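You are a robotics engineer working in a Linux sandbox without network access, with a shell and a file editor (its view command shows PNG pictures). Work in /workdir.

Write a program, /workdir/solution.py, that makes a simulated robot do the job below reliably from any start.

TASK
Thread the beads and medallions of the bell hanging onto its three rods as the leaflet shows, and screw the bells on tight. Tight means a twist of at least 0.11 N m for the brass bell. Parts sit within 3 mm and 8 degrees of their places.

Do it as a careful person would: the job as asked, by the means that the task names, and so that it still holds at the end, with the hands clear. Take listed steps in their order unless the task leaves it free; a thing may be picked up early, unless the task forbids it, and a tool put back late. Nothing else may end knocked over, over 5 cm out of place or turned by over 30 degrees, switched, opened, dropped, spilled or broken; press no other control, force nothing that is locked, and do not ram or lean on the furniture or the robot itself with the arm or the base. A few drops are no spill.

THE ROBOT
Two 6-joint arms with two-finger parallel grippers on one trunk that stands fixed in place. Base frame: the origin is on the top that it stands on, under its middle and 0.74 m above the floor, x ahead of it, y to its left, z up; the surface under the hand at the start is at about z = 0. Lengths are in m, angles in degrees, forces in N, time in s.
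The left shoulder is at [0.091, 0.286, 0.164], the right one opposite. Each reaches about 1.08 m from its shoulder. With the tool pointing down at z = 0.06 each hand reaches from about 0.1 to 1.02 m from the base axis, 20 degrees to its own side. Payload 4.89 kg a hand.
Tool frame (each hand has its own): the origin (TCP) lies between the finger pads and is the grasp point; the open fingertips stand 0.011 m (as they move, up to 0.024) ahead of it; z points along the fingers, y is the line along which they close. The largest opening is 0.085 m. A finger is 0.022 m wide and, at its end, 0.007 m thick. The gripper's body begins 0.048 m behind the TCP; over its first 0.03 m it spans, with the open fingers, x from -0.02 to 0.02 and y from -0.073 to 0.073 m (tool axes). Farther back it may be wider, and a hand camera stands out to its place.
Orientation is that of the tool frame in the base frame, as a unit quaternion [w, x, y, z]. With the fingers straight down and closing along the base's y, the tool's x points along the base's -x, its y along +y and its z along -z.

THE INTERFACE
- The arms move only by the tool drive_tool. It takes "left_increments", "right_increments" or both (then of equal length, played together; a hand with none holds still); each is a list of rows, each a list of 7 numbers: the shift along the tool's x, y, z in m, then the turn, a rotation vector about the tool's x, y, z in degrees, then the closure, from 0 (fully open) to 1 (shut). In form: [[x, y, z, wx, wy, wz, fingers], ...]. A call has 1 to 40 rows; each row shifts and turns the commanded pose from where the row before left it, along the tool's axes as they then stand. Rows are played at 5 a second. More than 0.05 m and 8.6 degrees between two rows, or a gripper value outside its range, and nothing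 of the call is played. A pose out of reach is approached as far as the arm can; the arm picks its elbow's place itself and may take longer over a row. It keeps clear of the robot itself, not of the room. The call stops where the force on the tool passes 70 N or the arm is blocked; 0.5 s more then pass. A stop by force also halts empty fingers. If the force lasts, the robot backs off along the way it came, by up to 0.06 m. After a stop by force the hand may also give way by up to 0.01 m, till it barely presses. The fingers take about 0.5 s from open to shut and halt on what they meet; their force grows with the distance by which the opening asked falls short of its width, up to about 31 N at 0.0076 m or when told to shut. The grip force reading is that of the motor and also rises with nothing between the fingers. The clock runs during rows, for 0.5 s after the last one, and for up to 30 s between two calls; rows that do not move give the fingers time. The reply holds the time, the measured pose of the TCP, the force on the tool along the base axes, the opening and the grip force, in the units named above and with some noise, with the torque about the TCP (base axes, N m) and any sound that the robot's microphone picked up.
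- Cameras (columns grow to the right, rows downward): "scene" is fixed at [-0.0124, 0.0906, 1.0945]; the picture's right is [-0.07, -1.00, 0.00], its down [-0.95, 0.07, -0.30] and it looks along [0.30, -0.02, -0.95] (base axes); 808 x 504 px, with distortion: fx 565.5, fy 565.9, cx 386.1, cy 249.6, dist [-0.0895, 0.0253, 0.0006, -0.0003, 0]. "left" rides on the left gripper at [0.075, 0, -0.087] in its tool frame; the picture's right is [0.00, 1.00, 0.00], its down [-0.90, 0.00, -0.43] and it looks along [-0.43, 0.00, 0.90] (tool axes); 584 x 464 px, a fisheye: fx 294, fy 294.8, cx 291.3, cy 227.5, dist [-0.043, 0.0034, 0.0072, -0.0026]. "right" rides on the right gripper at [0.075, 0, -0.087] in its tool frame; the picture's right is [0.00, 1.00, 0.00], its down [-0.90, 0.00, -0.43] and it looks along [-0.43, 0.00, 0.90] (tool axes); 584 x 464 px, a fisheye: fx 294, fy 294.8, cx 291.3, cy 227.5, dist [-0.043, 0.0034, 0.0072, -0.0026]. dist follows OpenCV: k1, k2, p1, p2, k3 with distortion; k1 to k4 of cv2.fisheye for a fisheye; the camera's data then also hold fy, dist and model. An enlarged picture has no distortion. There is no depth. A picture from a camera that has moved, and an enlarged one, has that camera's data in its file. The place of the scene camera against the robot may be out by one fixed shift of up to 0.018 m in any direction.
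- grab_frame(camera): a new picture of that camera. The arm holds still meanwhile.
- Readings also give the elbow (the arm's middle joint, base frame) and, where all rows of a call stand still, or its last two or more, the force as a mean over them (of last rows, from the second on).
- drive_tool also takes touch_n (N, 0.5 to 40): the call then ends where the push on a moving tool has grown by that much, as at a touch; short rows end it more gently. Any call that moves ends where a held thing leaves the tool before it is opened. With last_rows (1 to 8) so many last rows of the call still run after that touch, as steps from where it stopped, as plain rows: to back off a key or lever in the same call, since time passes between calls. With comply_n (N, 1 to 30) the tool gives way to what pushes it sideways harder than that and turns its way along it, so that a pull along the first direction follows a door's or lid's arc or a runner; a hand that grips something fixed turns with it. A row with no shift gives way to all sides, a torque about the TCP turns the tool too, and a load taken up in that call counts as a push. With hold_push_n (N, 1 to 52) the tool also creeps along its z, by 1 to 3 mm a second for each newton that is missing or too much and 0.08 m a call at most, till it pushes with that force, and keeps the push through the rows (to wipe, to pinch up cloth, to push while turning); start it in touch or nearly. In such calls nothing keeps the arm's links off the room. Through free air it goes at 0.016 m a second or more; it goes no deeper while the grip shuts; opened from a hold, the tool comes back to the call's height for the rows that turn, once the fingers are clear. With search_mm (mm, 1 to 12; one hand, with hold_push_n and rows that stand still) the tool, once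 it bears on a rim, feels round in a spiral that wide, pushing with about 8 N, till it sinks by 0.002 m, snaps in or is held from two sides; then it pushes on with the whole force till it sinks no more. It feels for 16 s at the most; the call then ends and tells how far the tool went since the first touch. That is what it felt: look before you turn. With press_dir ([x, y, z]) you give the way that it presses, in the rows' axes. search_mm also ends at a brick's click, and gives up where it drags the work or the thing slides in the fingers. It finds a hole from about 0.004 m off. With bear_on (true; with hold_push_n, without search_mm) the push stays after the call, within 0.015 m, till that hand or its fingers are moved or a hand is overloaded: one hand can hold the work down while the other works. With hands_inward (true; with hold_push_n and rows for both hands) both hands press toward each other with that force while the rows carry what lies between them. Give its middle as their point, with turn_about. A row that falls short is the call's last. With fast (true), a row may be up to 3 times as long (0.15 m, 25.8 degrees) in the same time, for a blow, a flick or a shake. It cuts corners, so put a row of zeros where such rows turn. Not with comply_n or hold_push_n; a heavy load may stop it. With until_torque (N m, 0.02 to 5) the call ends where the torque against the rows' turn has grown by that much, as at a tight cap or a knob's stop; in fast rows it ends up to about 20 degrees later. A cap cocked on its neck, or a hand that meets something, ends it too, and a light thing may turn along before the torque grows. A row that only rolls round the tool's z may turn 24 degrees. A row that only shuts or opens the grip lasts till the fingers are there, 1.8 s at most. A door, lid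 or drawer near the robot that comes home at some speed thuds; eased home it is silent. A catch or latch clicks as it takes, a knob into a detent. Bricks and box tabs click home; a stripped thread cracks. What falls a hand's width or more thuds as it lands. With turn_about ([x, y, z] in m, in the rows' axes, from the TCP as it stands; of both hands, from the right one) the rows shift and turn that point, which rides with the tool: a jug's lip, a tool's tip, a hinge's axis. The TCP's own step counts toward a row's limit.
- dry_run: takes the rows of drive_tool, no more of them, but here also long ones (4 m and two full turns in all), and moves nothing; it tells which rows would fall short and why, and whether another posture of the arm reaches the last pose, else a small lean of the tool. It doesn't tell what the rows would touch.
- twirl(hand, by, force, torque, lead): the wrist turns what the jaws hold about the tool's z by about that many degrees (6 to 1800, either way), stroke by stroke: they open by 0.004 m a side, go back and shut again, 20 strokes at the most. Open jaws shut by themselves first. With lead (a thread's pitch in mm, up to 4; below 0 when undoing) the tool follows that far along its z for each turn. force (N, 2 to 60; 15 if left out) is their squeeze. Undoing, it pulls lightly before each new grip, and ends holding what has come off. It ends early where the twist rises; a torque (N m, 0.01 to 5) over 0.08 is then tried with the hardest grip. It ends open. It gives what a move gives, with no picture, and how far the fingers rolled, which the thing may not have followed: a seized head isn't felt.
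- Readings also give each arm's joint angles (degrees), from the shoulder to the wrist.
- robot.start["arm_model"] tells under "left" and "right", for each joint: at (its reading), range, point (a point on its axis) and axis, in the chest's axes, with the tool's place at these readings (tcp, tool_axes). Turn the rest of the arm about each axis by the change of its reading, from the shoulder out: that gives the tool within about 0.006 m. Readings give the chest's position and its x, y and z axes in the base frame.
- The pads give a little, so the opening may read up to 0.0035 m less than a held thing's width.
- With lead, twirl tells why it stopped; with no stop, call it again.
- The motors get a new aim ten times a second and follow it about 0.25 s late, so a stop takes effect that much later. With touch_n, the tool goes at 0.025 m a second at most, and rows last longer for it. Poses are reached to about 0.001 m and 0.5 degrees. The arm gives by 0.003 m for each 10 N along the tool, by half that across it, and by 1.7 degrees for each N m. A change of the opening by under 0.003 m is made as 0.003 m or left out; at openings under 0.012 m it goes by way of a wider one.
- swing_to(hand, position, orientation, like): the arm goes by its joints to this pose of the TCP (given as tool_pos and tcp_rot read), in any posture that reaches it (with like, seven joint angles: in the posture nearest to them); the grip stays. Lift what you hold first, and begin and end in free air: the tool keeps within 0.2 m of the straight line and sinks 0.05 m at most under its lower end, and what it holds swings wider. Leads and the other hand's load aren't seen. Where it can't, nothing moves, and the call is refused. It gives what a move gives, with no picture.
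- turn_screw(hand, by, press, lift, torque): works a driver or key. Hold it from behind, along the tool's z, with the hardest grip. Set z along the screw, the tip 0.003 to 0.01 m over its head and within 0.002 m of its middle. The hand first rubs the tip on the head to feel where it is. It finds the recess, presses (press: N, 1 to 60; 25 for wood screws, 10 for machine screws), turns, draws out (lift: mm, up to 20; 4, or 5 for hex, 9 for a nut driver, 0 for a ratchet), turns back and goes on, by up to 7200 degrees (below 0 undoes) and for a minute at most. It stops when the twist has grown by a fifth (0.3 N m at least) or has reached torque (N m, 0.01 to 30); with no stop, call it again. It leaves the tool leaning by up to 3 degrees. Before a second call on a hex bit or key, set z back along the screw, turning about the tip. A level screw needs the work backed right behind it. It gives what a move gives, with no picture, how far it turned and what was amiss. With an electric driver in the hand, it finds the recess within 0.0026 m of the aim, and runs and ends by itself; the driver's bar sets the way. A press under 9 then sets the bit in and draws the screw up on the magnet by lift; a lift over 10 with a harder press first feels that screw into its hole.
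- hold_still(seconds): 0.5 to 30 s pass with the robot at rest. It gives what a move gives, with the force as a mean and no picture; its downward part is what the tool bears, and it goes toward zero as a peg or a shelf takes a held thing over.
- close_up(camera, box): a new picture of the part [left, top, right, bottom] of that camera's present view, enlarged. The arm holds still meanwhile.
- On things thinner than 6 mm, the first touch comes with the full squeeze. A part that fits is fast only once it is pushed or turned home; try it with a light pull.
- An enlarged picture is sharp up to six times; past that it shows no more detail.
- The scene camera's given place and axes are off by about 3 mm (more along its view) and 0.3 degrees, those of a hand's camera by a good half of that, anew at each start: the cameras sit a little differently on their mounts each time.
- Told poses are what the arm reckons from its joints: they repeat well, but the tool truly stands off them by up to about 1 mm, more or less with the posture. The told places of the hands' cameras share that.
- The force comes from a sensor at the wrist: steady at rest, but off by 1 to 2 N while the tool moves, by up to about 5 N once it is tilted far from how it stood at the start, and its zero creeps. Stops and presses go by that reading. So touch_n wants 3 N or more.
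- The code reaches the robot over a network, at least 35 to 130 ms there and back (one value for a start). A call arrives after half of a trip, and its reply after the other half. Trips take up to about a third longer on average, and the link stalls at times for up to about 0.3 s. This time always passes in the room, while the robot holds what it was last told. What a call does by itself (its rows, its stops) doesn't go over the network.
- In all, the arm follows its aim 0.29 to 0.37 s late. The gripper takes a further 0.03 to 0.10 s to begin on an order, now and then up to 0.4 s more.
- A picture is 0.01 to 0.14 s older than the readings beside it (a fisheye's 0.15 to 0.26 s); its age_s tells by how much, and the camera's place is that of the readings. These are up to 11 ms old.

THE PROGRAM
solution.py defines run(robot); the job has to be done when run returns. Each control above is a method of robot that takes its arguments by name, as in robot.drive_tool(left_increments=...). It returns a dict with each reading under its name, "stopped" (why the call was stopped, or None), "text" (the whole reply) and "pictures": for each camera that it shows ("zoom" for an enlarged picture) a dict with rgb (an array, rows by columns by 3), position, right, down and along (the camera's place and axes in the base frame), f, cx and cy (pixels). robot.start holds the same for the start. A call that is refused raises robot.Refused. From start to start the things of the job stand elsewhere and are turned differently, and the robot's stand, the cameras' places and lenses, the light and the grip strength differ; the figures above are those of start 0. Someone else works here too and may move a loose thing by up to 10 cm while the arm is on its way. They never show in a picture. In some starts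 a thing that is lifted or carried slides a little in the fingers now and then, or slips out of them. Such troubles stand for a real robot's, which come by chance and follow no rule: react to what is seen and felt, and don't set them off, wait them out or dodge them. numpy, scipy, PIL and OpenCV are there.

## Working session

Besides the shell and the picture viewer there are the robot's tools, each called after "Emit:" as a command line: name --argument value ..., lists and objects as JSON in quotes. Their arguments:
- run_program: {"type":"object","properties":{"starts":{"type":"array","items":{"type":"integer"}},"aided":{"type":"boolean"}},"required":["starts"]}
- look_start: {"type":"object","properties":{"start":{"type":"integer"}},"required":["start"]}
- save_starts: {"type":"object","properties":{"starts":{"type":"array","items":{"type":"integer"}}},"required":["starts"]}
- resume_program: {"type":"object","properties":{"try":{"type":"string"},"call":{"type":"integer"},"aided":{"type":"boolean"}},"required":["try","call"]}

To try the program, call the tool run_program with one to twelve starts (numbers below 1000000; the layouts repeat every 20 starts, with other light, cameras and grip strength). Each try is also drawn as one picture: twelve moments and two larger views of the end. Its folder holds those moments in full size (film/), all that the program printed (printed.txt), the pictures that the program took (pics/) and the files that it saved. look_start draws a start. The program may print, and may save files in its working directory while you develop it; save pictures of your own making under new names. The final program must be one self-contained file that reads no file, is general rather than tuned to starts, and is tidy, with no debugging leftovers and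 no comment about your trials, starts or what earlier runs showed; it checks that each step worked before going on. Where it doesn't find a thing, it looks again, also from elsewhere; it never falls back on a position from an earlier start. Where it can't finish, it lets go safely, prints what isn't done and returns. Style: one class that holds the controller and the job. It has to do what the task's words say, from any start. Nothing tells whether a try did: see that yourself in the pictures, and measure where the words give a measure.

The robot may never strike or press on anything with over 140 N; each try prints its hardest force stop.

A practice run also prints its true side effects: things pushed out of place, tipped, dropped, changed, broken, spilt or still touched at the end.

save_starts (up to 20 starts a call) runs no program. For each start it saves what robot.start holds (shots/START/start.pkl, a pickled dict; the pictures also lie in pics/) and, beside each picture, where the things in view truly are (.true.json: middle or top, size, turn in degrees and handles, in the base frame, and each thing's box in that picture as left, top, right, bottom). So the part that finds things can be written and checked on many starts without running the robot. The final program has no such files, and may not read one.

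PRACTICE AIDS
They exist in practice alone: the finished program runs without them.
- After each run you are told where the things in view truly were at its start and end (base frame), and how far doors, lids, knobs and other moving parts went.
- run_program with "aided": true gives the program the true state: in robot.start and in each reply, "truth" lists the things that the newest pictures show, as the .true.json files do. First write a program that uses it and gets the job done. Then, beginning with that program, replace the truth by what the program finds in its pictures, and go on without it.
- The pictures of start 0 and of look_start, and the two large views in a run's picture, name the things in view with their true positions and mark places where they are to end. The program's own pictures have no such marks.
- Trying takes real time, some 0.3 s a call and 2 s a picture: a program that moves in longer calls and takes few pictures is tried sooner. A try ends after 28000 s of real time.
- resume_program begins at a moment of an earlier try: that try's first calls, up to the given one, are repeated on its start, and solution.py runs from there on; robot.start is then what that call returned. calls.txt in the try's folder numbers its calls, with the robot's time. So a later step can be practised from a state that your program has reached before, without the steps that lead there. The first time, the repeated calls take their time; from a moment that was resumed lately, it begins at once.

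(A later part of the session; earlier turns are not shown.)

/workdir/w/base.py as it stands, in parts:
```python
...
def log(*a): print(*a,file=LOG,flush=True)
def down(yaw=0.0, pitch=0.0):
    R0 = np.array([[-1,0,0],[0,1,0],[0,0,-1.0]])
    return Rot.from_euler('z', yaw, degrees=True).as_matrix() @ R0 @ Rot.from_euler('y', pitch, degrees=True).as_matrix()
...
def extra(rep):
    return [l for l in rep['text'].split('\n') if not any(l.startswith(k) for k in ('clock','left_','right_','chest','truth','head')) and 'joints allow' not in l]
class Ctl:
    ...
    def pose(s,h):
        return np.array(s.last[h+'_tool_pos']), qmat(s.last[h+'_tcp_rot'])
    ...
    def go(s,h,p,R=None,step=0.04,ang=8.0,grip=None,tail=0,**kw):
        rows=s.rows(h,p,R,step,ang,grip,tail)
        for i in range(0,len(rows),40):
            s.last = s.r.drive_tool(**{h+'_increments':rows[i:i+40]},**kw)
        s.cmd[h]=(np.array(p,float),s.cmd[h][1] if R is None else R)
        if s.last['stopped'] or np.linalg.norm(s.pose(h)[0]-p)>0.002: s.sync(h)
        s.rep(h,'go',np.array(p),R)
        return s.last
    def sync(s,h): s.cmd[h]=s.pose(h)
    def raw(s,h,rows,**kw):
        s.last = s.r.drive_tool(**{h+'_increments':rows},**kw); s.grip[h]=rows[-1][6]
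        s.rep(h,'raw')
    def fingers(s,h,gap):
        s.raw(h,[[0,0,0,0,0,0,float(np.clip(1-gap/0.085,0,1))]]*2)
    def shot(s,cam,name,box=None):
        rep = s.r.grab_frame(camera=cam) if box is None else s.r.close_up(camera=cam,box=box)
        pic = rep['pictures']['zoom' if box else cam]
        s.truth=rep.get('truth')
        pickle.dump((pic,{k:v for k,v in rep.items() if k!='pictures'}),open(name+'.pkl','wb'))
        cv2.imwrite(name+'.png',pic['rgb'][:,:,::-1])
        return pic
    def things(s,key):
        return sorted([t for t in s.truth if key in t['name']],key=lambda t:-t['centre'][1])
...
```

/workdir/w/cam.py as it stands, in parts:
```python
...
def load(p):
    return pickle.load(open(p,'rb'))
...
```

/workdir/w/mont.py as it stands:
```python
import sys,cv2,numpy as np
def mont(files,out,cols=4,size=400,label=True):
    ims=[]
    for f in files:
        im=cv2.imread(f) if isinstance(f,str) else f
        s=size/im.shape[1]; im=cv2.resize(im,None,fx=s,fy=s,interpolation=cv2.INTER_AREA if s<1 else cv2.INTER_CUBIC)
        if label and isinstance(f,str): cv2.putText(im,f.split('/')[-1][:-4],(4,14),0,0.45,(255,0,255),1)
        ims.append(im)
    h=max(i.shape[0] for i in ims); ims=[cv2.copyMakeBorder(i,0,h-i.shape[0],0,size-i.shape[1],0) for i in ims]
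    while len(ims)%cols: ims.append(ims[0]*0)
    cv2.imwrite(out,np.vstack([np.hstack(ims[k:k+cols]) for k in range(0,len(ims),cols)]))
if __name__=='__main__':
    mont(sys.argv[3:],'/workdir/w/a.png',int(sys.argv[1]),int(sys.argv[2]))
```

```bash
cd /workdir; cat w/base.py > solution.py; cat >> solution.py <<'EOF'

PARK={'left':[0.38,0.46,0.40],'right':[0.38,-0.46,0.40]}
BASE={'left':np.array([0.06,0.42]),'right':np.array([0.06,-0.42])}
PLAN=[['green','yellow','green'],['blue','orange','blue'],['yellow','pink','yellow'],['brass']*3]
H={'green':0.02,'pink':0.02,'yellow':0.026,'blue':0.044,'orange':0.044,'brass':0.036}
AHEAD={'green':0.018,'pink':0.018,'yellow':0.016,'blue':0.024,'orange':0.024,'brass':0.021}
OPEN={'green':0.038,'pink':0.038,'yellow':0.038,'blue':0.036,'orange':0.036,'brass':0.046}
def proj(pic,P):
    c=(np.atleast_2d(P)-pic['position'])@np.array([pic['right'],pic['down'],pic['along']]).T
    n=c[:,:2]/c[:,2:]
    r=np.linalg.norm(n,axis=1)+1e-12; th=np.arctan(r); k=pic['dist']
    n=n*(th*(1+k[0]*th**2+k[1]*th**4+k[2]*th**6+k[3]*th**8)/r)[:,None]
    return n*[pic['f'],pic['fy']]+[pic['cx'],pic['cy']]
def run(robot):
    c=Ctl(robot); ev=open('events.txt','w')
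    def note(*a): print(*a,file=ev,flush=True); log('***',*a)
    def zoom(h,P,name,half=49):
        p,R=c.pose(h)
        pic=dict(robot.start['pictures'][h]); pic.update(position=p+R@[0.075,0,-0.087],right=R[:,1],down=R@[-0.902,0,-0.431],along=R@[-0.431,0,0.902])
        u,v=proj(pic,P)[0]
        return c.shot(h,name,[int(u-half),int(v-half),int(u+half),int(v+half)])
    for h in PARK:
        p=c.pose(h)[0]; c.go(h,[p[0],p[1],0.40],down(0))
        if h=='right' and p[1]<-0.6: c.go(h,[0.42,-0.6,0.40],down(0))
        c.go(h,PARK[h],down(0))
    c.shot('scene','scene')
    c.go('left',[0.33,0.15,0.25],down(0)); c.shot('left','survey_l'); T={(t['name'],tuple(t['centre'])):t for t in c.truth}
    bar=np.array(c.things('hanger bar')[0]['centre']); tips=[np.array([bar[0],bar[1]+d,0.135]) for d in (0.08,0,-0.08)]
    for h in ('left','right'):
        if h=='right':
            c.go('left',PARK['left'],down(0)); c.go(h,[0.35,-0.33,0.25],down(0)); c.shot(h,'survey_r'); T.update({(t['name'],tuple(t['centre'])):t for t in c.truth})
        for i,yaw in enumerate((0,50,-50)):
            c.go(h,tips[1]+[0,0,0.07],down(yaw)); c.shot(h,f'cal_{h}{i}')
            for j in range(3): zoom(h,tips[j]-[0,0,0.01],f'cal_{h}{i}_{j}')
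    parts=list(T.values()); cur='right'; tops=[0.039]*3; n=0
    for layer in PLAN:
        for j in (0,1,2):
            k=layer[j]; n+=1; h='left' if k in('green','pink','yellow') else 'right'
            if h!=cur: c.go(cur,PARK[cur],down(0)); cur=h
            t=[t for t in parts if k in t['name']][0]; parts.remove(t); P=np.array(t['centre'])
            for attempt in range(3):
                rad=np.degrees(np.arctan2(*(P[:2]-BASE[h])[::-1]))
                if k in('blue','orange'):
                    y=t['yaw']+180; cands=[(y,0),(y,-15),(y,15),(y-180,0),(y-180,15),(y-180,-15),(y,-25),(y,25)]
                else: cands=[(0,0)]+[(rad,l) for l in (10,15,20,25,30)]
                for yaw,lean in cands:
                    R=down(yaw,lean); G=P-R[:,2]*AHEAD[k]
                    if lean: G[2]+=0.002
                    A=G+[0,0,0.07]
                    rows=c.rows(h,[A[0],A[1],0.23],R,step=0.5,ang=100)
                    rows+= [[*map(float,R.T@[0,0,G[2]-0.23]),0,0,0,0]]
                    r=robot.dry_run(**{h+'_increments':rows})
                    if 'short' not in r['text']: break
                else: note('unreachable',k,P,r['text']); return
                c.go(h,[A[0],A[1],0.23],R,grip=1-OPEN[k]/0.085)
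                c.go(h,A,R)
                zoom(h,P,f'p{n:02d}_{k}_look',60)
                near=[t for t in c.things(k) if t['centre'][2]<0.04 and np.linalg.norm(np.array(t['centre'])-P)<0.004]
                if near: break
                c.shot(h,f'p{n:02d}_moved')
                note(n,k,'moved from',P,[(t['name'],t['centre'],t['yaw']) for t in c.truth])
                parts=[t for t in c.truth if t['centre'][2]<0.04 and 'tray' not in t['name'] and 'holder' not in t['name']]+[t for t in parts if (t['centre'][1]>bar[1])!=(P[1]>bar[1])]
                t=min([t for t in parts if k in t['name']],key=lambda t:np.linalg.norm(np.array(t['centre'])-P)); parts.remove(t); P=np.array(t['centre'])
                c.go(h,[A[0],A[1],0.23],R)
            c.go(h,G,R,step=0.02)
            c.fingers(h,0)
            zoom(h,P,f'p{n:02d}_{k}_grip',60)
            p,Q=c.pose(h); off=Q.T@(P-p)
            note(n,k,P,'yaw',round(yaw),'lean',lean,'gap',c.last[h+'_finger_gap'],'J',c.last[h+'_joint angles'])
            R2=down(0,lean) if k not in('blue','orange') else down(90*np.sign(yaw),lean)
            def lost():
                if c.last['stopped'] or c.last[h+'_finger_gap']<0.008:
                    note('LOST?',c.last['clock'],c.last['stopped'],extra(c.last),c.pose(h)[0],c.last[h+'_finger_gap'])
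                    c.last=robot.hold_still(seconds=3); note(extra(c.last)); c.shot(h,'lost'); T1=c.things(k); c.shot('scene','lost_scene')
                    note(T1,c.things(k)); return True
            c.go(h,[G[0],G[1],0.23],R)
            if lost(): return
            O=tips[j]+[0,0,H[k]/2+0.025]-R2@off
            c.go(h,[O[0],O[1],0.23],R2)
            if lost(): return
            c.go(h,O,R2)
            if lost(): return
            p,Q=c.pose(h)
            zoom(h,p+Q@off,f'p{n:02d}_{k}_held',60)
            tt=max(c.things(k),key=lambda t:t['centre'][2]-np.linalg.norm(np.array(t['centre'])-p)*3)
            off2=Q.T@(np.array(tt['centre'])-p)
            if np.linalg.norm(off2-off)>0.0018 or tt['tilt']>1: note('SLID',np.round((off2-off)*1e3,1),tt); off=off2
            zoom(h,tips[j],f'p{n:02d}_{k}_tip')
            O=tips[j]+[0,0,H[k]/2+0.004]-R2@off
            c.go(h,O,R2)
            if lost(): return
            zend=max(tops[j]+H[k]/2-0.002-(R2@off)[2],0.135-0.043) if k!='brass' else O[2]-0.012
            c.go(h,[O[0],O[1],zend],R2,step=0.005,touch_n=10 if k!='brass' else 6)
            p,Q=c.pose(h); foot=(p+Q@off)[2]-H[k]/2
            note('   foot',round(foot,4),'F',c.last[h+'_ft_force'],(c.last['stopped'] or '')[:90])
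            if k=='brass':
                c.sync(h)
                c.raw(h,[[0,0,0,*map(float,R2.T@[0,0,-8.0]),1]]*12,turn_about=[*map(float,off)]); c.sync(h)
                note('   turned F',c.last[h+'_ft_force'],c.last[h+'_torque'],extra(c.last))
            elif foot>0.13: note('JAM'); zoom(h,tips[j],'jam'); return
            c.fingers(h,OPEN[k])
            p,R3=c.cmd[h]
            c.go(h,[p[0],p[1],0.23],R3)
            tops[j]+=H[k]
            zoom(h,[*tips[j][:2],0.1],f'p{n:02d}_{k}_after',70)
            note('   ->',[(t['centre'],t['yaw'],t['tilt']) for t in c.things(k) if np.linalg.norm(np.array(t['centre'][:2])-tips[j][:2])<0.03],extra(c.last))
    note('done',c.last['clock'])
EOF
```

```text
(no output)
```

Emit:
run_program --starts '[3,6]' --aided true

```text
start 3: the program ran to its end; ended at 70 s after 73 calls; force stops 0; side effects: bs drum1 is still touched; picture: runs/009_start3/film.png
truly, at the start (base frame, m): green round bead middle [0.234, 0.199, 0.015], turned -86.0 degrees; blue mirror medallion middle [0.291, -0.4, 0.027], turned -90.0 degrees; yellow barrel bead middle [0.295, 0.203, 0.018], turned -86.0 degrees; yellow barrel bead middle [0.238, 0.133, 0.018], turned -86.0 degrees; orange mirror medallion middle [0.291, -0.334, 0.027], turned -90.0 degrees; pink round bead middle [0.3, 0.137, 0.015], turned -86.0 degrees; green round bead middle [0.242, 0.067, 0.015], turned -86.0 degrees; blue mirror medallion middle [0.291, -0.466, 0.027], turned -90.0 degrees; yellow barrel bead middle [0.304, 0.071, 0.018], turned -86.0 degrees; brass bell middle [0.229, -0.334, 0.024], turned -90.0 degrees; brass bell middle [0.229, -0.4, 0.024], turned -90.0 degrees; brass bell middle [0.229, -0.466, 0.024], turned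 -90.0 degrees; bell hanging leaflet middle [0.515, -0.445, 0.133], turned -93.0 degrees; hanger bar middle [0.245, -0.13, 0.076], turned -90.0 degrees; bell tray middle [0.26, -0.4, 0.007], turned -90.0 degrees; bead bar holder middle [0.245, -0.13, 0.014], turned -90.0 degrees
truly, at the end (base frame, m): green round bead middle [0.244, -0.05, 0.049], turned -82.0 degrees; blue mirror medallion middle [0.291, -0.4, 0.027], turned -90.0 degrees; yellow barrel bead middle [0.245, -0.132, 0.149], turned -70.0 degrees; yellow barrel bead middle [0.237, 0.133, 0.018], turned -86.0 degrees; orange mirror medallion middle [0.291, -0.334, 0.027], turned -90.0 degrees; pink round bead middle [0.299, 0.137, 0.015], turned -87.0 degrees; green round bead middle [0.242, 0.067, 0.015], turned -86.0 degrees; blue mirror medallion middle [0.291, -0.466, 0.027], turned -90.0 degrees; yellow barrel bead middle [0.303, 0.071, 0.018], turned -86.0 degrees; brass bell middle [0.229, -0.334, 0.024], turned -90.0 degrees; brass bell middle [0.229, -0.4, 0.024], turned -90.0 degrees; brass bell middle [0.229, -0.466, 0.024], turned -90.0 degrees; hanger bar middle [0.245, -0.13, 0.076], turned -90.0 degrees; bead bar holder middle [0.245, -0.13, 0.014], turned -90.0 degrees; bead tray middle [0.268, 0.135, 0.007], turned -87.0 degrees; bell tray middle [0.26, -0.4, 0.007], turned -90.0 degrees

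start 6: the program ran to its end; ended at 289 s after 255 calls; force stops 0; side effects: none; picture: runs/009_start6/film.png
truly, at the start (base frame, m): green round bead middle [0.219, 0.312, 0.015], turned -87.0 degrees; blue mirror medallion middle [0.289, -0.291, 0.027], turned -93.0 degrees; yellow barrel bead middle [0.281, 0.315, 0.018], turned -87.0 degrees; yellow barrel bead middle [0.222, 0.246, 0.018], turned -87.0 degrees; orange mirror medallion middle [0.293, -0.226, 0.027], turned -93.0 degrees; pink round bead middle [0.284, 0.249, 0.015], turned -87.0 degrees; green round bead middle [0.225, 0.18, 0.015], turned -87.0 degrees; blue mirror medallion middle [0.286, -0.357, 0.027], turned -93.0 degrees; yellow barrel bead middle [0.287, 0.183, 0.018], turned -87.0 degrees; brass bell middle [0.231, -0.222, 0.024], turned -93.0 degrees; brass bell middle [0.228, -0.288, 0.024], turned -93.0 degrees; brass bell middle [0.224, -0.354, 0.024], turned -93.0 degrees; hanger bar middle [0.245, -0.03, 0.076], turned -90.0 degrees; bead bar holder middle [0.245, -0.03, 0.014], turned -90.0 degrees; bead tray middle [0.253, 0.248, 0.007], turned -87.0 degrees; bell hanging leaflet middle [0.532, -0.325, 0.133], turned -90.0 degrees
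truly, at the end (base frame, m): green round bead middle [0.245, 0.05, 0.049], turned -53.0 degrees; blue mirror medallion middle [0.246, 0.05, 0.081], turned -90.0 degrees; yellow barrel bead middle [0.245, -0.03, 0.052], turned -81.0 degrees; yellow barrel bead middle [0.245, 0.05, 0.116], turned -39.0 degrees; orange mirror medallion middle [0.245, -0.031, 0.087], turned -90.0 degrees; pink round bead middle [0.245, -0.03, 0.119], turned -87.0 degrees; green round bead middle [0.245, -0.111, 0.049], turned -69.0 degrees; blue mirror medallion middle [0.245, -0.11, 0.081], turned -90.0 degrees; yellow barrel bead middle [0.245, -0.11, 0.116], turned -87.0 degrees; brass bell middle [0.245, 0.05, 0.15], turned 168.0 degrees; brass bell middle [0.245, -0.03, 0.15], turned 130.0 degrees; brass bell middle [0.245, -0.11, 0.149], turned 152.0 degrees; hanger bar middle [0.245, -0.03, 0.076], turned -90.0 degrees; bead bar holder middle [0.245, -0.03, 0.014], turned -90.0 degrees; bell tray middle [0.259, -0.29, 0.007], turned -94.0 degrees; bell hanging leaflet middle [0.532, -0.325, 0.133], turned -90.0 degrees
```

```bash
cd /workdir; for d in runs/009*; do echo $d; cut -c1-250 $d/events.txt; grep -h "out of reach" $d/log.txt | cut -c1-300 | head -5; done
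```

```text
runs/009_start3
1 green [0.234 0.199 0.015] yaw 0 lean 0 gap 0.0223 J [23.1, -14.3, 0.0, 154.4, 140.2, 89.9, 23.1]
   foot 0.064 F [0.3, -3.9, 2.2] 
   -> [([0.244, -0.05, 0.049], -82.0, 0)] []
2 yellow [0.295 0.203 0.018] yaw 0 lean 0 gap 0.0223 J [18.1, -6.4, 0.0, 148.8, 142.3, 90.0, 18.1]
   foot 0.1341 F [0.0, 0.3, 0.0] stopped in row 4 (left hand): the force on the tool changed by as much as was asked; the c
JAM
runs/009_start6
1 green [0.219 0.312 0.015] yaw -34 lean 10 gap 0.0225 J [-0.5, -29.6, 0.0, 158.6, 120.9, 95.5, -34.2]
   foot 0.0625 F [-0.3, -0.3, -0.4] 
   -> [([0.245, 0.051, 0.049], -53.0, 0)] []
2 yellow [0.281 0.315 0.018] yaw 0 lean 0 gap 0.0225 J [-7.7, -23.9, 0.0, 158.7, 134.9, 90.4, -7.7]
SLID [ 0.4  1.6 -0.9] {'name': 'yellow barrel bead', 'centre': [0.245, -0.028, 0.173], 'size': [0.023, 0.021, 0.026], 'yaw': -85.0, 'tilt': 1, 'foot_top_z': [0.16, 0.186]}
   foot 0.0632 F [-0.2, 0.5, 0.0] 
   -> [([0.246, -0.029, 0.052], -81.0, 0)] []
3 green [0.225 0.18  0.015] yaw 0 lean 0 gap 0.0225 J [28.1, -12.0, 0.0, 153.1, 141.2, 90.1, 28.1]
   foot 0.0635 F [-0.5, -0.5, 0.0] 
   -> [([0.245, -0.11, 0.049], -69.0, 0)] []
4 blue [ 0.289 -0.291  0.027] yaw 87 lean 0 gap 0.016 J [-1.1, -22.9, 0.0, 155.0, 132.1, 90.1, -88.1]
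   foot 0.0587 F [-0.3, -0.6, 2.0] 
   -> [([0.245, 0.05, 0.081], -90.0, 0)] []
5 orange [ 0.293 -0.226  0.027] yaw 87 lean 0 gap 0.016 J [13.5, -13.3, 0.0, 149.7, 136.8, 89.9, -73.5]
   foot 0.065 F [-0.6, 0.1, 0.7] stopped in row 16 (right hand): the force on the tool changed by as much as was asked; the
   -> [([0.246, -0.03, 0.087], -90.0, 0)] []
6 blue [ 0.286 -0.357  0.027] yaw 87 lean 0 gap 0.016 J [-19.1, -31.5, 0.0, 158.2, 126.8, 89.9, -106.3]
   foot 0.0588 F [-1.0, -0.6, 4.4] 
   -> [([0.246, -0.11, 0.081], -90.0, 0)] []
7 yellow [0.222 0.246 0.018] yaw -47 lean 10 gap 0.0216 J [18.5, -17.3, 0.0, 152.7, 126.7, 94.4, -28.1]
   foot 0.1026 F [-0.9, 0.3, 5.7] 
   -> [([0.244, 0.05, 0.116], -39.0, 0)] []
8 pink [0.284 0.249 0.015] yaw 0 lean 0 gap 0.0225 J [9.0, -14.2, 0.0, 154.4, 140.1, 90.1, 9.2]
   foot 0.109 F [-1.2, 1.4, 7.2] 
   -> [([0.245, -0.029, 0.119], -87.0, 0)] []
9 yellow [0.287 0.183 0.018] yaw 0 lean 0 gap 0.0225 J [22.2, -5.3, 0.0, 147.6, 142.0, 90.0, 21.9]
   foot 0.1028 F [-0.6, 0.9, 6.6] 
   -> [([0.245, -0.11, 0.116], -87.0, 0)] []
10 brass [ 0.231 -0.222  0.024] yaw 0 lean 0 gap 0.0304 J [18.4, -21.8, 0.0, 155.5, 133.3, 90.1, 18.4]
SLID [-0.6 -0.9 -0.6] {'name': 'brass bell', 'centre': [0.246, 0.049, 0.178], 'size': [0.031, 0.03, 0.036], 'yaw': -94.0, 'tilt': 7, 'foot_top_z': [0.158, 0.198]}
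   foot 0.1331 F [-0.2, -0.4, 0.1] stopped in row 3 (right hand): the force on the tool changed by as much as was asked; the 
   turned F [-0.2, 1.9, -0.5] [0.02, -0.02, 0.0] []
   -> [([0.245, 0.05, 0.15], 168.0, 0)] []
11 brass [ 0.228 -0.288  0.024] yaw 38 lean 10 gap 0.0304 J [7.0, -24.8, 0.0, 154.5, 121.3, 95.1, -30.9]
SLID [ 1.7 -0.5  0.6] {'name': 'brass bell', 'centre': [0.243, -0.031, 0.178], 'size': [0.031, 0.03, 0.036], 'yaw': -132.0, 'tilt': 9, 'foot_top_z': [0.157, 0.199]}
   foot 0.1321 F [-0.2, -0.9, 0.5] stopped in row 3 (right hand): the force on the tool changed by as much as was asked; the 
   turned F [0.4, 3.5, -1.0] [0.16, -0.01, 0.05] []
   -> [([0.245, -0.03, 0.15], 130.0, 0)] []
12 brass [ 0.224 -0.354  0.024] yaw 22 lean 10 gap 0.03 J [-14.9, -36.8, 0.0, 158.2, 113.1, 96.4, -36.5]
SLID [-0.4 -1.4 -0.6] {'name': 'brass bell', 'centre': [0.245, -0.112, 0.179], 'size': [0.031, 0.03, 0.036], 'yaw': -113.0, 'tilt': 2, 'foot_top_z': [0.16, 0.197]}
   foot 0.1321 F [1.4, 0.6, 0.1] stopped in row 3 (right hand): the force on the tool changed by as much as was asked; the 
   turned F [0.9, 0.5, -0.9] [-0.03, 0.14, 0.04] []
   -> [([0.245, -0.11, 0.149], 152.0, 0)] []
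done 288.9
```

```bash
cd /workdir/runs/009_start6; python3 ../../w/mont.py 5 330 p1{0,1,2}_brass_{look,grip,held,tip,after}.png; ls -l --time-style=full-iso p0[12]*.png cal_left0*.png scene.png p12*after.png | awk '{print $7,$9}' | sort; ls -l --time-style=full-iso ../009_start3/{scene,jam}.png; grep -n -B3 -A6 "10 brass" log.txt | cut -c1-170
```

```text
02:41:17.284720815 scene.png
02:41:27.868721261 cal_left0.png
02:41:31.828721428 cal_left0_0.png
02:41:34.180721527 cal_left0_1.png
02:41:36.732721635 cal_left0_2.png
02:42:58.316725076 p01_green_look.png
02:43:06.460725420 p01_green_grip.png
02:43:18.352725921 p01_green_held.png
02:43:19.432725967 p01_green_tip.png
02:43:35.340726638 p01_green_after.png
02:43:41.960726917 p02_yellow_look.png
02:43:47.212727139 p02_yellow_grip.png
02:44:00.740727709 p02_yellow_held.png
02:44:01.832727755 p02_yellow_tip.png
02:44:19.180728487 p02_yellow_after.png
02:56:36.332759579 p12_brass_after.png
-rw-r--r-- 1 agent agent 348657 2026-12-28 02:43:56.660727537 +0000 ../009_start3/jam.png
-rw-r--r-- 1 agent agent 487123 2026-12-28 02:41:09.388720482 +0000 ../009_start3/scene.png
146-229.2 go r [ 0.2312 -0.2221  0.1154] err [ 0.2 -0.1  0.4] rot [-0.3  0.5  0.1] F [0.9, -0.2, -0.1] T [0.01, 0.1, 0.0] gap 0.0464 0.0  
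147-230.8 go r [ 0.2308 -0.2227  0.0453] err [-0.2 -0.7  0.3] rot [-0.3  0.5  0.1] F [0.2, -0.1, -0.4] T [0.0, 0.02, 0.01] gap 0.0464 0.1  
148-232.1 raw r [ 0.2308 -0.2226  0.0453]  F [0.0, 0.4, -0.5] T [0.01, -0.01, 0.01] gap 0.0304 27.8  
149:*** 10 brass [ 0.231 -0.222  0.024] yaw 0 lean 0 gap 0.0304 J [18.4, -21.8, 0.0, 155.5, 133.3, 90.1, 18.4]
150-234.0 go r [ 0.2316 -0.2224  0.2307] err [ 0.6 -0.4  0.7] rot [-0.3  0.3  0. ] F [-0.3, -0.2, -1.1] T [0.01, -0.06, -0.01] gap 0.0304 27.6  
151-236.2 go r [0.2454 0.0496 0.2291] err [ 0.7  0.3 -0.9] rot [-0.3  0.3  0.1] F [0.0, -0.2, -0.9] T [0.01, -0.03, -0.01] gap 0.0304 27.7  
152-237.2 go r [0.2452 0.0493 0.1987] err [ 0.5  0.  -0.6] rot [-0.3  0.3  0. ] F [-0.2, -0.3, -0.1] T [0.02, -0.05, 0.02] gap 0.0304 27.6  
153-*** SLID [-0.6 -0.9 -0.6] {'name': 'brass bell', 'centre': [0.246, 0.049, 0.178], 'size': [0.031, 0.03, 0.036], 'yaw': -94.0, 'tilt': 7, 'foot_top_z': [0.158, 0.198]}
154-238.2 go r [0.2447 0.0501 0.1771] err [ 0.6 -0.1 -0.6] rot [-0.3  0.3  0.1] F [0.0, -0.2, -0.2] T [0.0, -0.02, 0.0] gap 0.0304 28.0  
155-239.6 go r [0.2441 0.0502 0.1718] err [0.  0.  6.1] rot [-0.3  0.3  0. ] F [-0.2, -0.4, 0.1] T [0.05, 0.02, 0.01] gap 0.0304 28.4 stopped in row 3 (right hand): the f
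```

View /workdir/w/a.png

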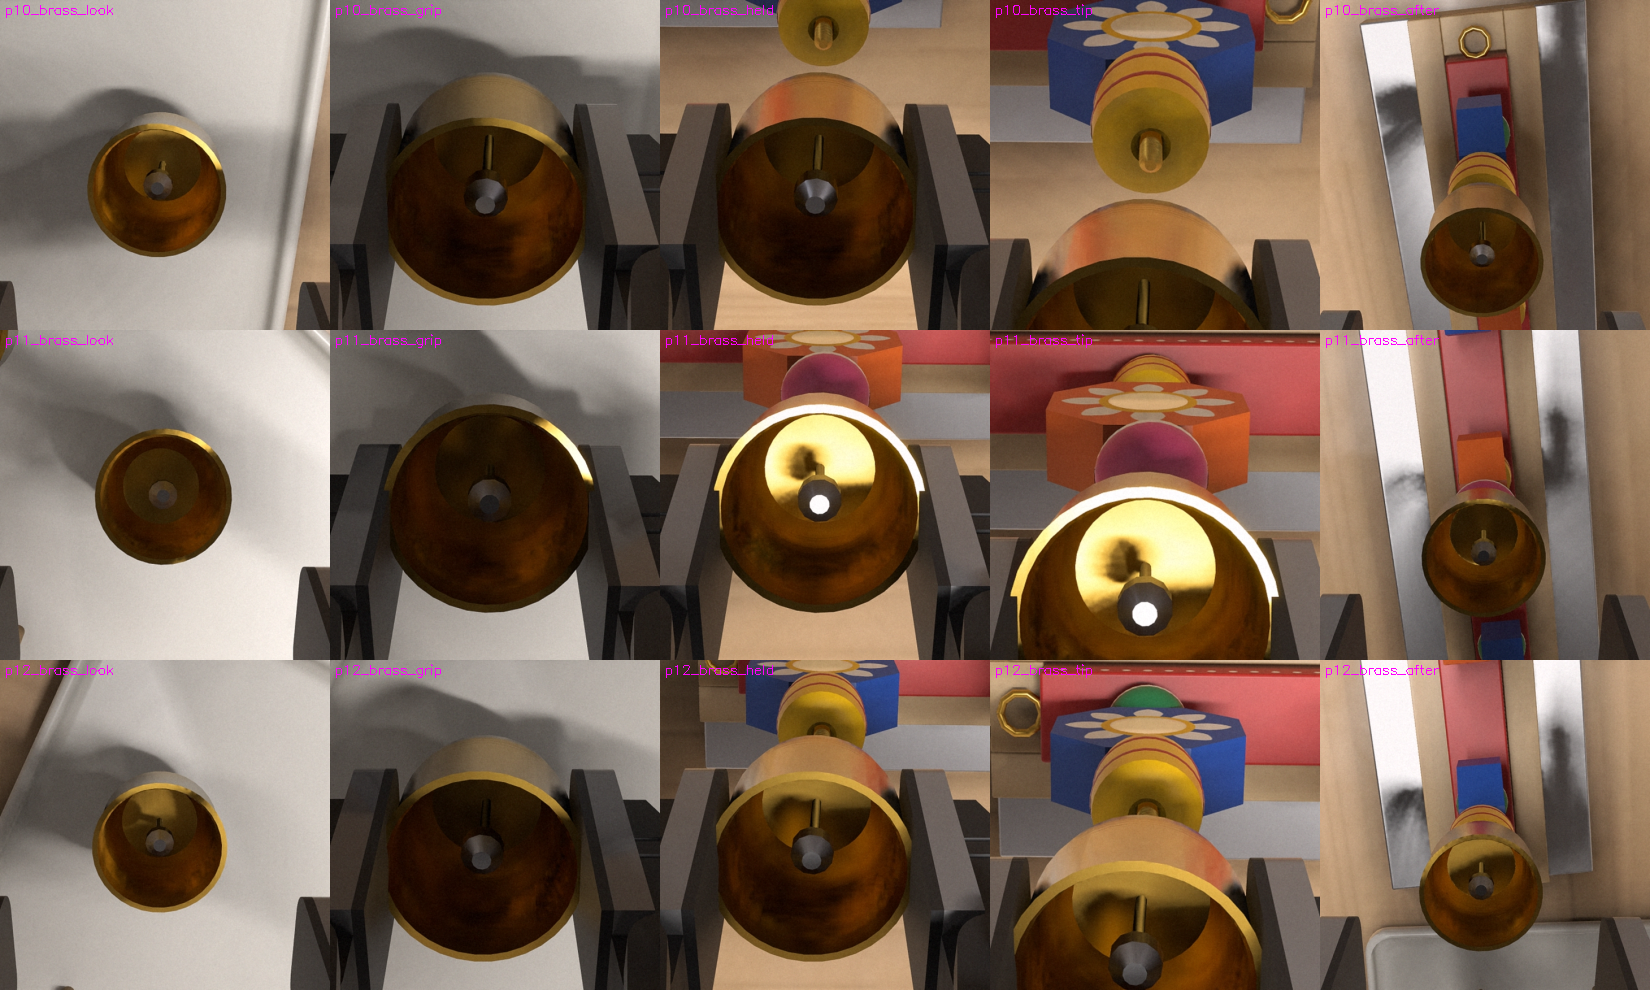

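```bash
cd /workdir; python3 -c "
import json,pickle,glob
for i in range(20):
    T={}
    for c in ['scene','left','right']:
        for x in json.load(open(f'/workdir/shots/{i}/pics/000_{c}.true.json'))['things']:
            T[(x['name'],tuple(x['centre']))]=x
    print(i,[(x['name'][:5],x['tilt']) for x in T.values() if x['tilt']],end='; ')
print()
for f in ['survey_r','p04_blue_look','p06_blue_look','p06_blue_grip']+[f'p{n}_brass_{s}' for n in (10,11,12) for s in ('look','grip','held')]:
    p,r=pickle.load(open(f'runs/009_start6/{f}.pkl','rb'))
    print(f,[(x['centre'],x['tilt'],x['foot_top_z']) for x in r['truth'] if 'brass' in x['name'] and (x['centre'][2]<0.1 or x['centre'][2]>0.16)])
"; cd runs/009_start6; python3 ../../w/mont.py 3 560 survey_r.png survey_l.png cal_right1.png cal_left0_0.png cal_right1_1.png cal_right2_2.png
```

```text
0 []; 1 []; 2 []; 3 []; 4 []; 5 []; 6 []; 7 []; 8 []; 9 []; 10 []; 11 []; 12 []; 13 []; 14 []; 15 []; 16 []; 17 []; 18 []; 19 []; 
survey_r [([0.231, -0.222, 0.024], 0, [0.006, 0.042]), ([0.228, -0.288, 0.024], 0, [0.006, 0.042]), ([0.224, -0.354, 0.024], 0, [0.006, 0.042])]
p04_blue_look [([0.231, -0.222, 0.024], 0, [0.006, 0.042]), ([0.228, -0.288, 0.024], 0, [0.006, 0.042])]
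p06_blue_look [([0.231, -0.222, 0.024], 7, [0.004, 0.044]), ([0.226, -0.288, 0.024], 8, [0.003, 0.045])]
p06_blue_grip [([0.231, -0.222, 0.024], 8, [0.003, 0.044]), ([0.226, -0.288, 0.024], 9, [0.003, 0.045])]
p10_brass_look [([0.231, -0.222, 0.024], 8, [0.003, 0.044]), ([0.226, -0.289, 0.024], 9, [0.003, 0.045])]
p10_brass_grip [([0.231, -0.222, 0.024], 7, [0.004, 0.044]), ([0.226, -0.289, 0.024], 9, [0.003, 0.045])]
p10_brass_held [([0.246, 0.049, 0.178], 7, [0.158, 0.198]), ([0.226, -0.289, 0.024], 9, [0.003, 0.045])]
p11_brass_look [([0.226, -0.289, 0.024], 9, [0.003, 0.045]), ([0.224, -0.354, 0.024], 0, [0.006, 0.042])]
p11_brass_grip [([0.227, -0.289, 0.024], 9, [0.003, 0.045])]
p11_brass_held [([0.243, -0.031, 0.178], 9, [0.157, 0.199])]
p12_brass_look [([0.224, -0.354, 0.024], 0, [0.006, 0.042])]
p12_brass_grip [([0.224, -0.355, 0.024], 2, [0.006, 0.043])]
p12_brass_held [([0.245, -0.112, 0.179], 2, [0.16, 0.197])]
```

View /workdir/w/a.png

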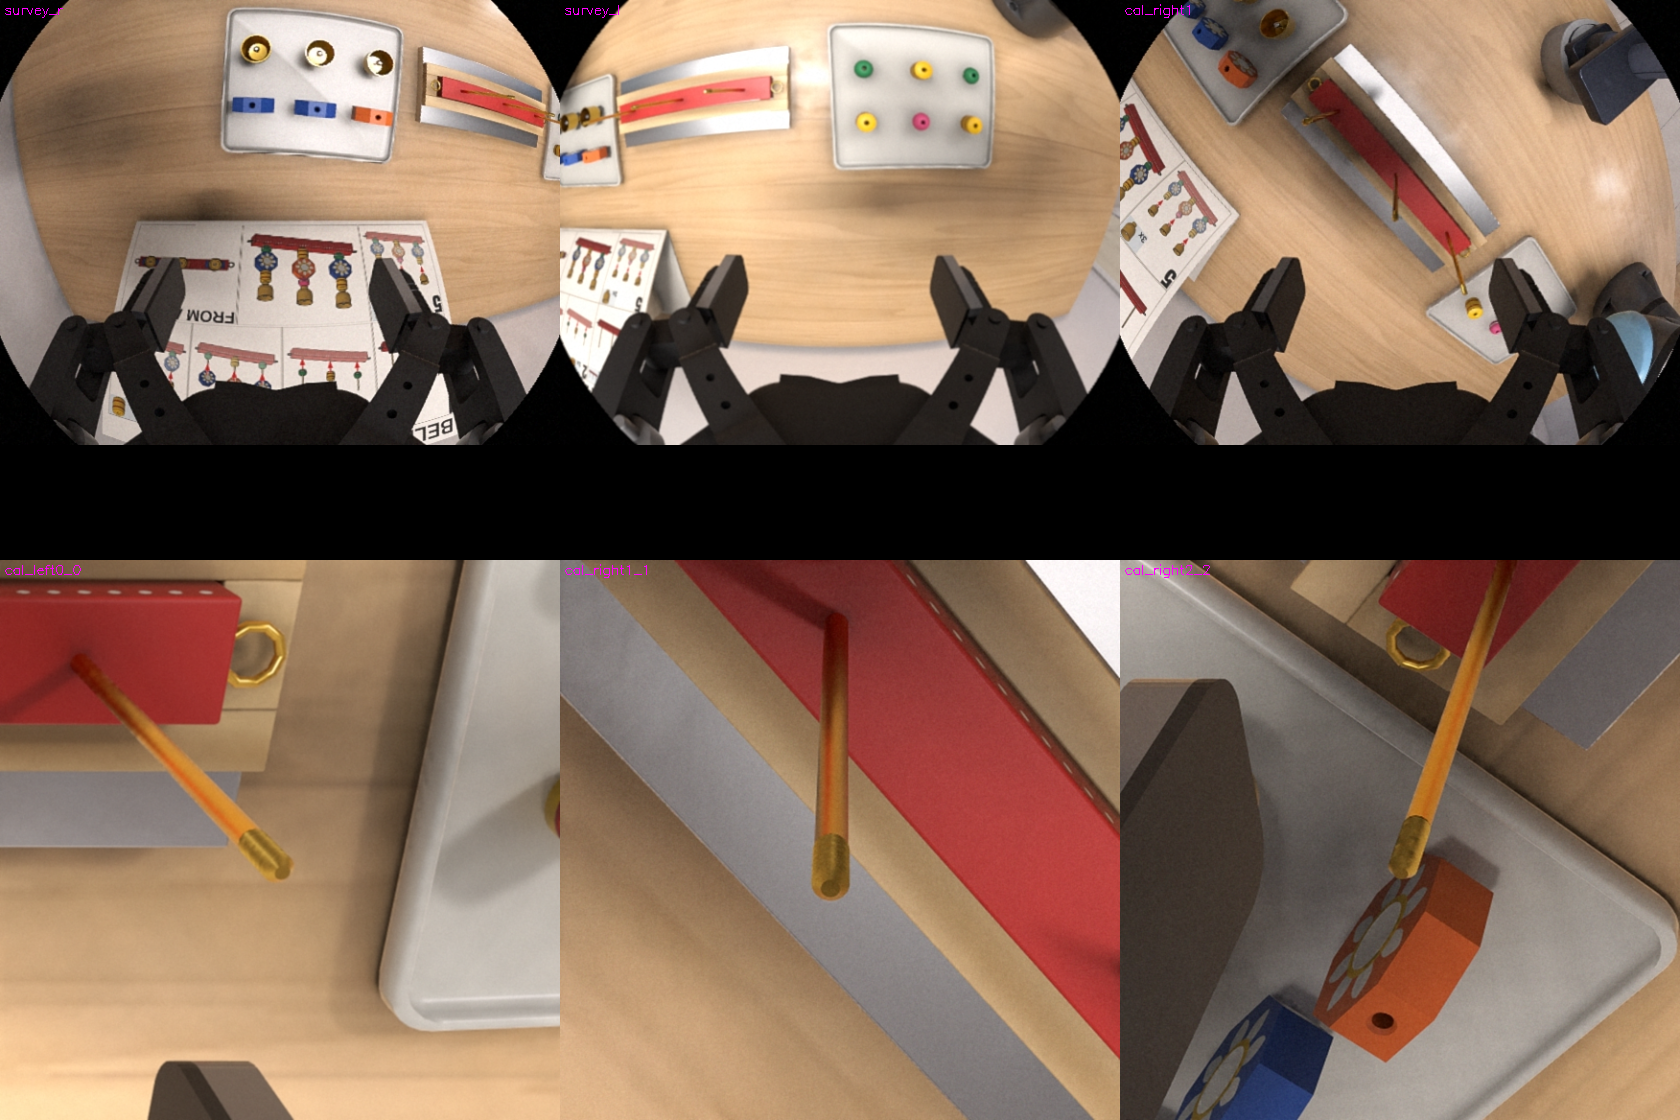

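```bash
cd /workdir; python3 -c "
import json,pickle,glob
for f in [f'p{n}_{s}' for n in ('04_blue','05_orange','06_blue') for s in ('look','grip','held','tip','after')]:
    p,r=pickle.load(open(f'runs/009_start6/{f}.pkl','rb'))
    print(f,[(x['name'][:6],x['centre'],x['tilt'],x['yaw']) for x in r['truth'] if 'brass' in x['name'] or 'bell tray' in x['name']])
"; cd runs/009_start6; grep -B4 -A1 -E "\*\*\* (4 blue|5 orange)" log.txt | cut -c1-150;  python3 - <<'EOF'
import cv2,sys
sys.path.insert(0,'/workdir/w')
from mont import mont
import glob
f=sorted(glob.glob('film/*.png'))
im=cv2.imread(f[-1]); print(im.shape)
mont(['p04_blue_look.png','p04_blue_grip.png','p05_orange_look.png','p05_orange_grip.png',f[-1],'../004_start3/g0.04.png','../004_start3/g0.022.png','../004_start3/g0.0.png'],'/workdir/w/a.png',4,430)
EOF
```

```text
p04_blue_look [('brass ', [0.231, -0.222, 0.024], 0, -93.0), ('brass ', [0.228, -0.288, 0.024], 0, -93.0), ('bell t', [0.259, -0.29, 0.007], 0, -93.0)]
p04_blue_grip [('brass ', [0.231, -0.222, 0.024], 0, -93.0), ('brass ', [0.227, -0.288, 0.024], 0, -93.0), ('bell t', [0.258, -0.29, 0.007], 0, -93.0)]
p04_blue_held [('brass ', [0.23, -0.222, 0.024], 0, -93.0), ('brass ', [0.226, -0.288, 0.024], 0, -93.0), ('bell t', [0.257, -0.29, 0.007], 0, -93.0)]
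p04_blue_tip [('brass ', [0.23, -0.222, 0.024], 0, -93.0), ('brass ', [0.226, -0.288, 0.024], 0, -93.0), ('bell t', [0.257, -0.29, 0.007], 0, -93.0)]
p04_blue_after [('brass ', [0.23, -0.222, 0.024], 0, -93.0), ('brass ', [0.226, -0.288, 0.024], 0, -93.0), ('bell t', [0.257, -0.29, 0.007], 0, -93.0)]
p05_orange_look [('brass ', [0.23, -0.222, 0.024], 0, -93.0), ('brass ', [0.226, -0.288, 0.024], 0, -93.0), ('bell t', [0.257, -0.29, 0.007], 0, -93.0)]
p05_orange_grip [('brass ', [0.231, -0.222, 0.024], 7, -93.0), ('brass ', [0.226, -0.288, 0.024], 8, -93.0), ('bell t', [0.259, -0.289, 0.007], 0, -94.0)]
p05_orange_held [('brass ', [0.231, -0.222, 0.024], 7, -93.0), ('brass ', [0.226, -0.288, 0.024], 8, -93.0), ('bell t', [0.259, -0.289, 0.007], 0, -94.0)]
p05_orange_tip [('brass ', [0.231, -0.222, 0.024], 7, -93.0), ('brass ', [0.226, -0.288, 0.024], 8, -93.0), ('bell t', [0.259, -0.289, 0.007], 0, -94.0)]
p05_orange_after [('brass ', [0.231, -0.222, 0.024], 7, -93.0), ('brass ', [0.226, -0.288, 0.024], 8, -93.0), ('bell t', [0.259, -0.289, 0.007], 0, -94.0)]
p06_blue_look [('brass ', [0.231, -0.222, 0.024], 7, -93.0), ('brass ', [0.226, -0.288, 0.024], 8, -93.0), ('bell t', [0.259, -0.289, 0.007], 0, -94.0)]
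p06_blue_grip [('brass ', [0.231, -0.222, 0.024], 8, -93.0), ('brass ', [0.226, -0.288, 0.024], 9, -93.0), ('bell t', [0.259, -0.289, 0.007], 0, -94.0)]
p06_blue_held [('brass ', [0.231, -0.222, 0.024], 8, -93.0), ('brass ', [0.226, -0.289, 0.024], 9, -93.0), ('bell t', [0.259, -0.29, 0.007], 0, -94.0)]
p06_blue_tip [('brass ', [0.231, -0.222, 0.024], 8, -93.0), ('brass ', [0.226, -0.289, 0.024], 9, -93.0), ('bell t', [0.259, -0.29, 0.007], 0, -94.0)]
p06_blue_after [('brass ', [0.231, -0.222, 0.024], 8, -93.0), ('brass ', [0.226, -0.289, 0.024], 9, -93.0), ('bell t', [0.259, -0.29, 0.007], 0, -94.0)]
103.9 go r [ 0.2872 -0.2912  0.2295] err [-1.8 -0.2 -0.5] rot [-0.2  0.1  0. ] F [0.1, -0.3, -0.4] T [0.05, 0.02, 0.0] gap 0.0359 0.1  
105.2 go r [ 0.2873 -0.2912  0.1208] err [-1.7 -0.2 -0.2] rot [-0.1  0.2 -0.1] F [0.3, 0.2, -0.2] T [-0.03, 0.04, -0.02] gap 0.0359 0.1  
106.8 go r [ 0.2877 -0.2911  0.0506] err [-1.3 -0.1 -0.4] rot [-0.1  0.1 -0.1] F [0.0, 0.0, -0.1] T [-0.01, 0.02, 0.0] gap 0.0359 0.0  
108.1 raw r [ 0.288  -0.2911  0.0506]  F [2.3, 0.0, 0.1] T [-0.02, -0.07, -0.01] gap 0.016 28.2  
*** 4 blue [ 0.289 -0.291  0.027] yaw 87 lean 0 gap 0.016 J [-1.1, -22.9, 0.0, 155.0, 132.1, 90.1, -88.1]
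110.0 go r [ 0.2869 -0.2911  0.2295] err [-2.1 -0.1 -0.5] rot [-0.1  0.2 -0.1] F [-0.1, 0.1, -0.7] T [-0.02, -0.02, -0.02] gap 0.016 27.8  
--
124.2 go r [ 0.2932 -0.2253  0.2306] err [0.2 0.7 0.6] rot [ 0.5 -0.5  0. ] F [0.2, 0.3, -0.4] T [-0.06, 0.01, -0.02] gap 0.0363 0.1  
125.5 go r [ 0.2937 -0.2254  0.1221] err [0.7 0.6 1.1] rot [ 0.2 -0.2  0.1] F [-0.1, 0.5, -0.9] T [-0.07, -0.03, 0.0] gap 0.0363 0.1  
127.1 go r [ 0.2947 -0.2252  0.0521] err [1.7 0.8 1.1] rot [ 0.2 -0.2  0.1] F [-0.1, 0.3, 0.3] T [-0.05, -0.04, 0.01] gap 0.0363 0.0  
128.4 raw r [ 0.2946 -0.2252  0.052 ]  F [0.0, 0.0, 0.0] T [-0.03, -0.02, 0.01] gap 0.016 28.1  
*** 5 orange [ 0.293 -0.226  0.027] yaw 87 lean 0 gap 0.016 J [13.5, -13.3, 0.0, 149.7, 136.8, 89.9, -73.5]
130.2 go r [ 0.2925 -0.2259  0.2303] err [-0.5  0.1  0.3] rot [-0.2 -0.2  0. ] F [0.0, -0.5, -0.7] T [0.06, 0.01, -0.01] gap 0.016 27.6  
(400, 640, 3)
```

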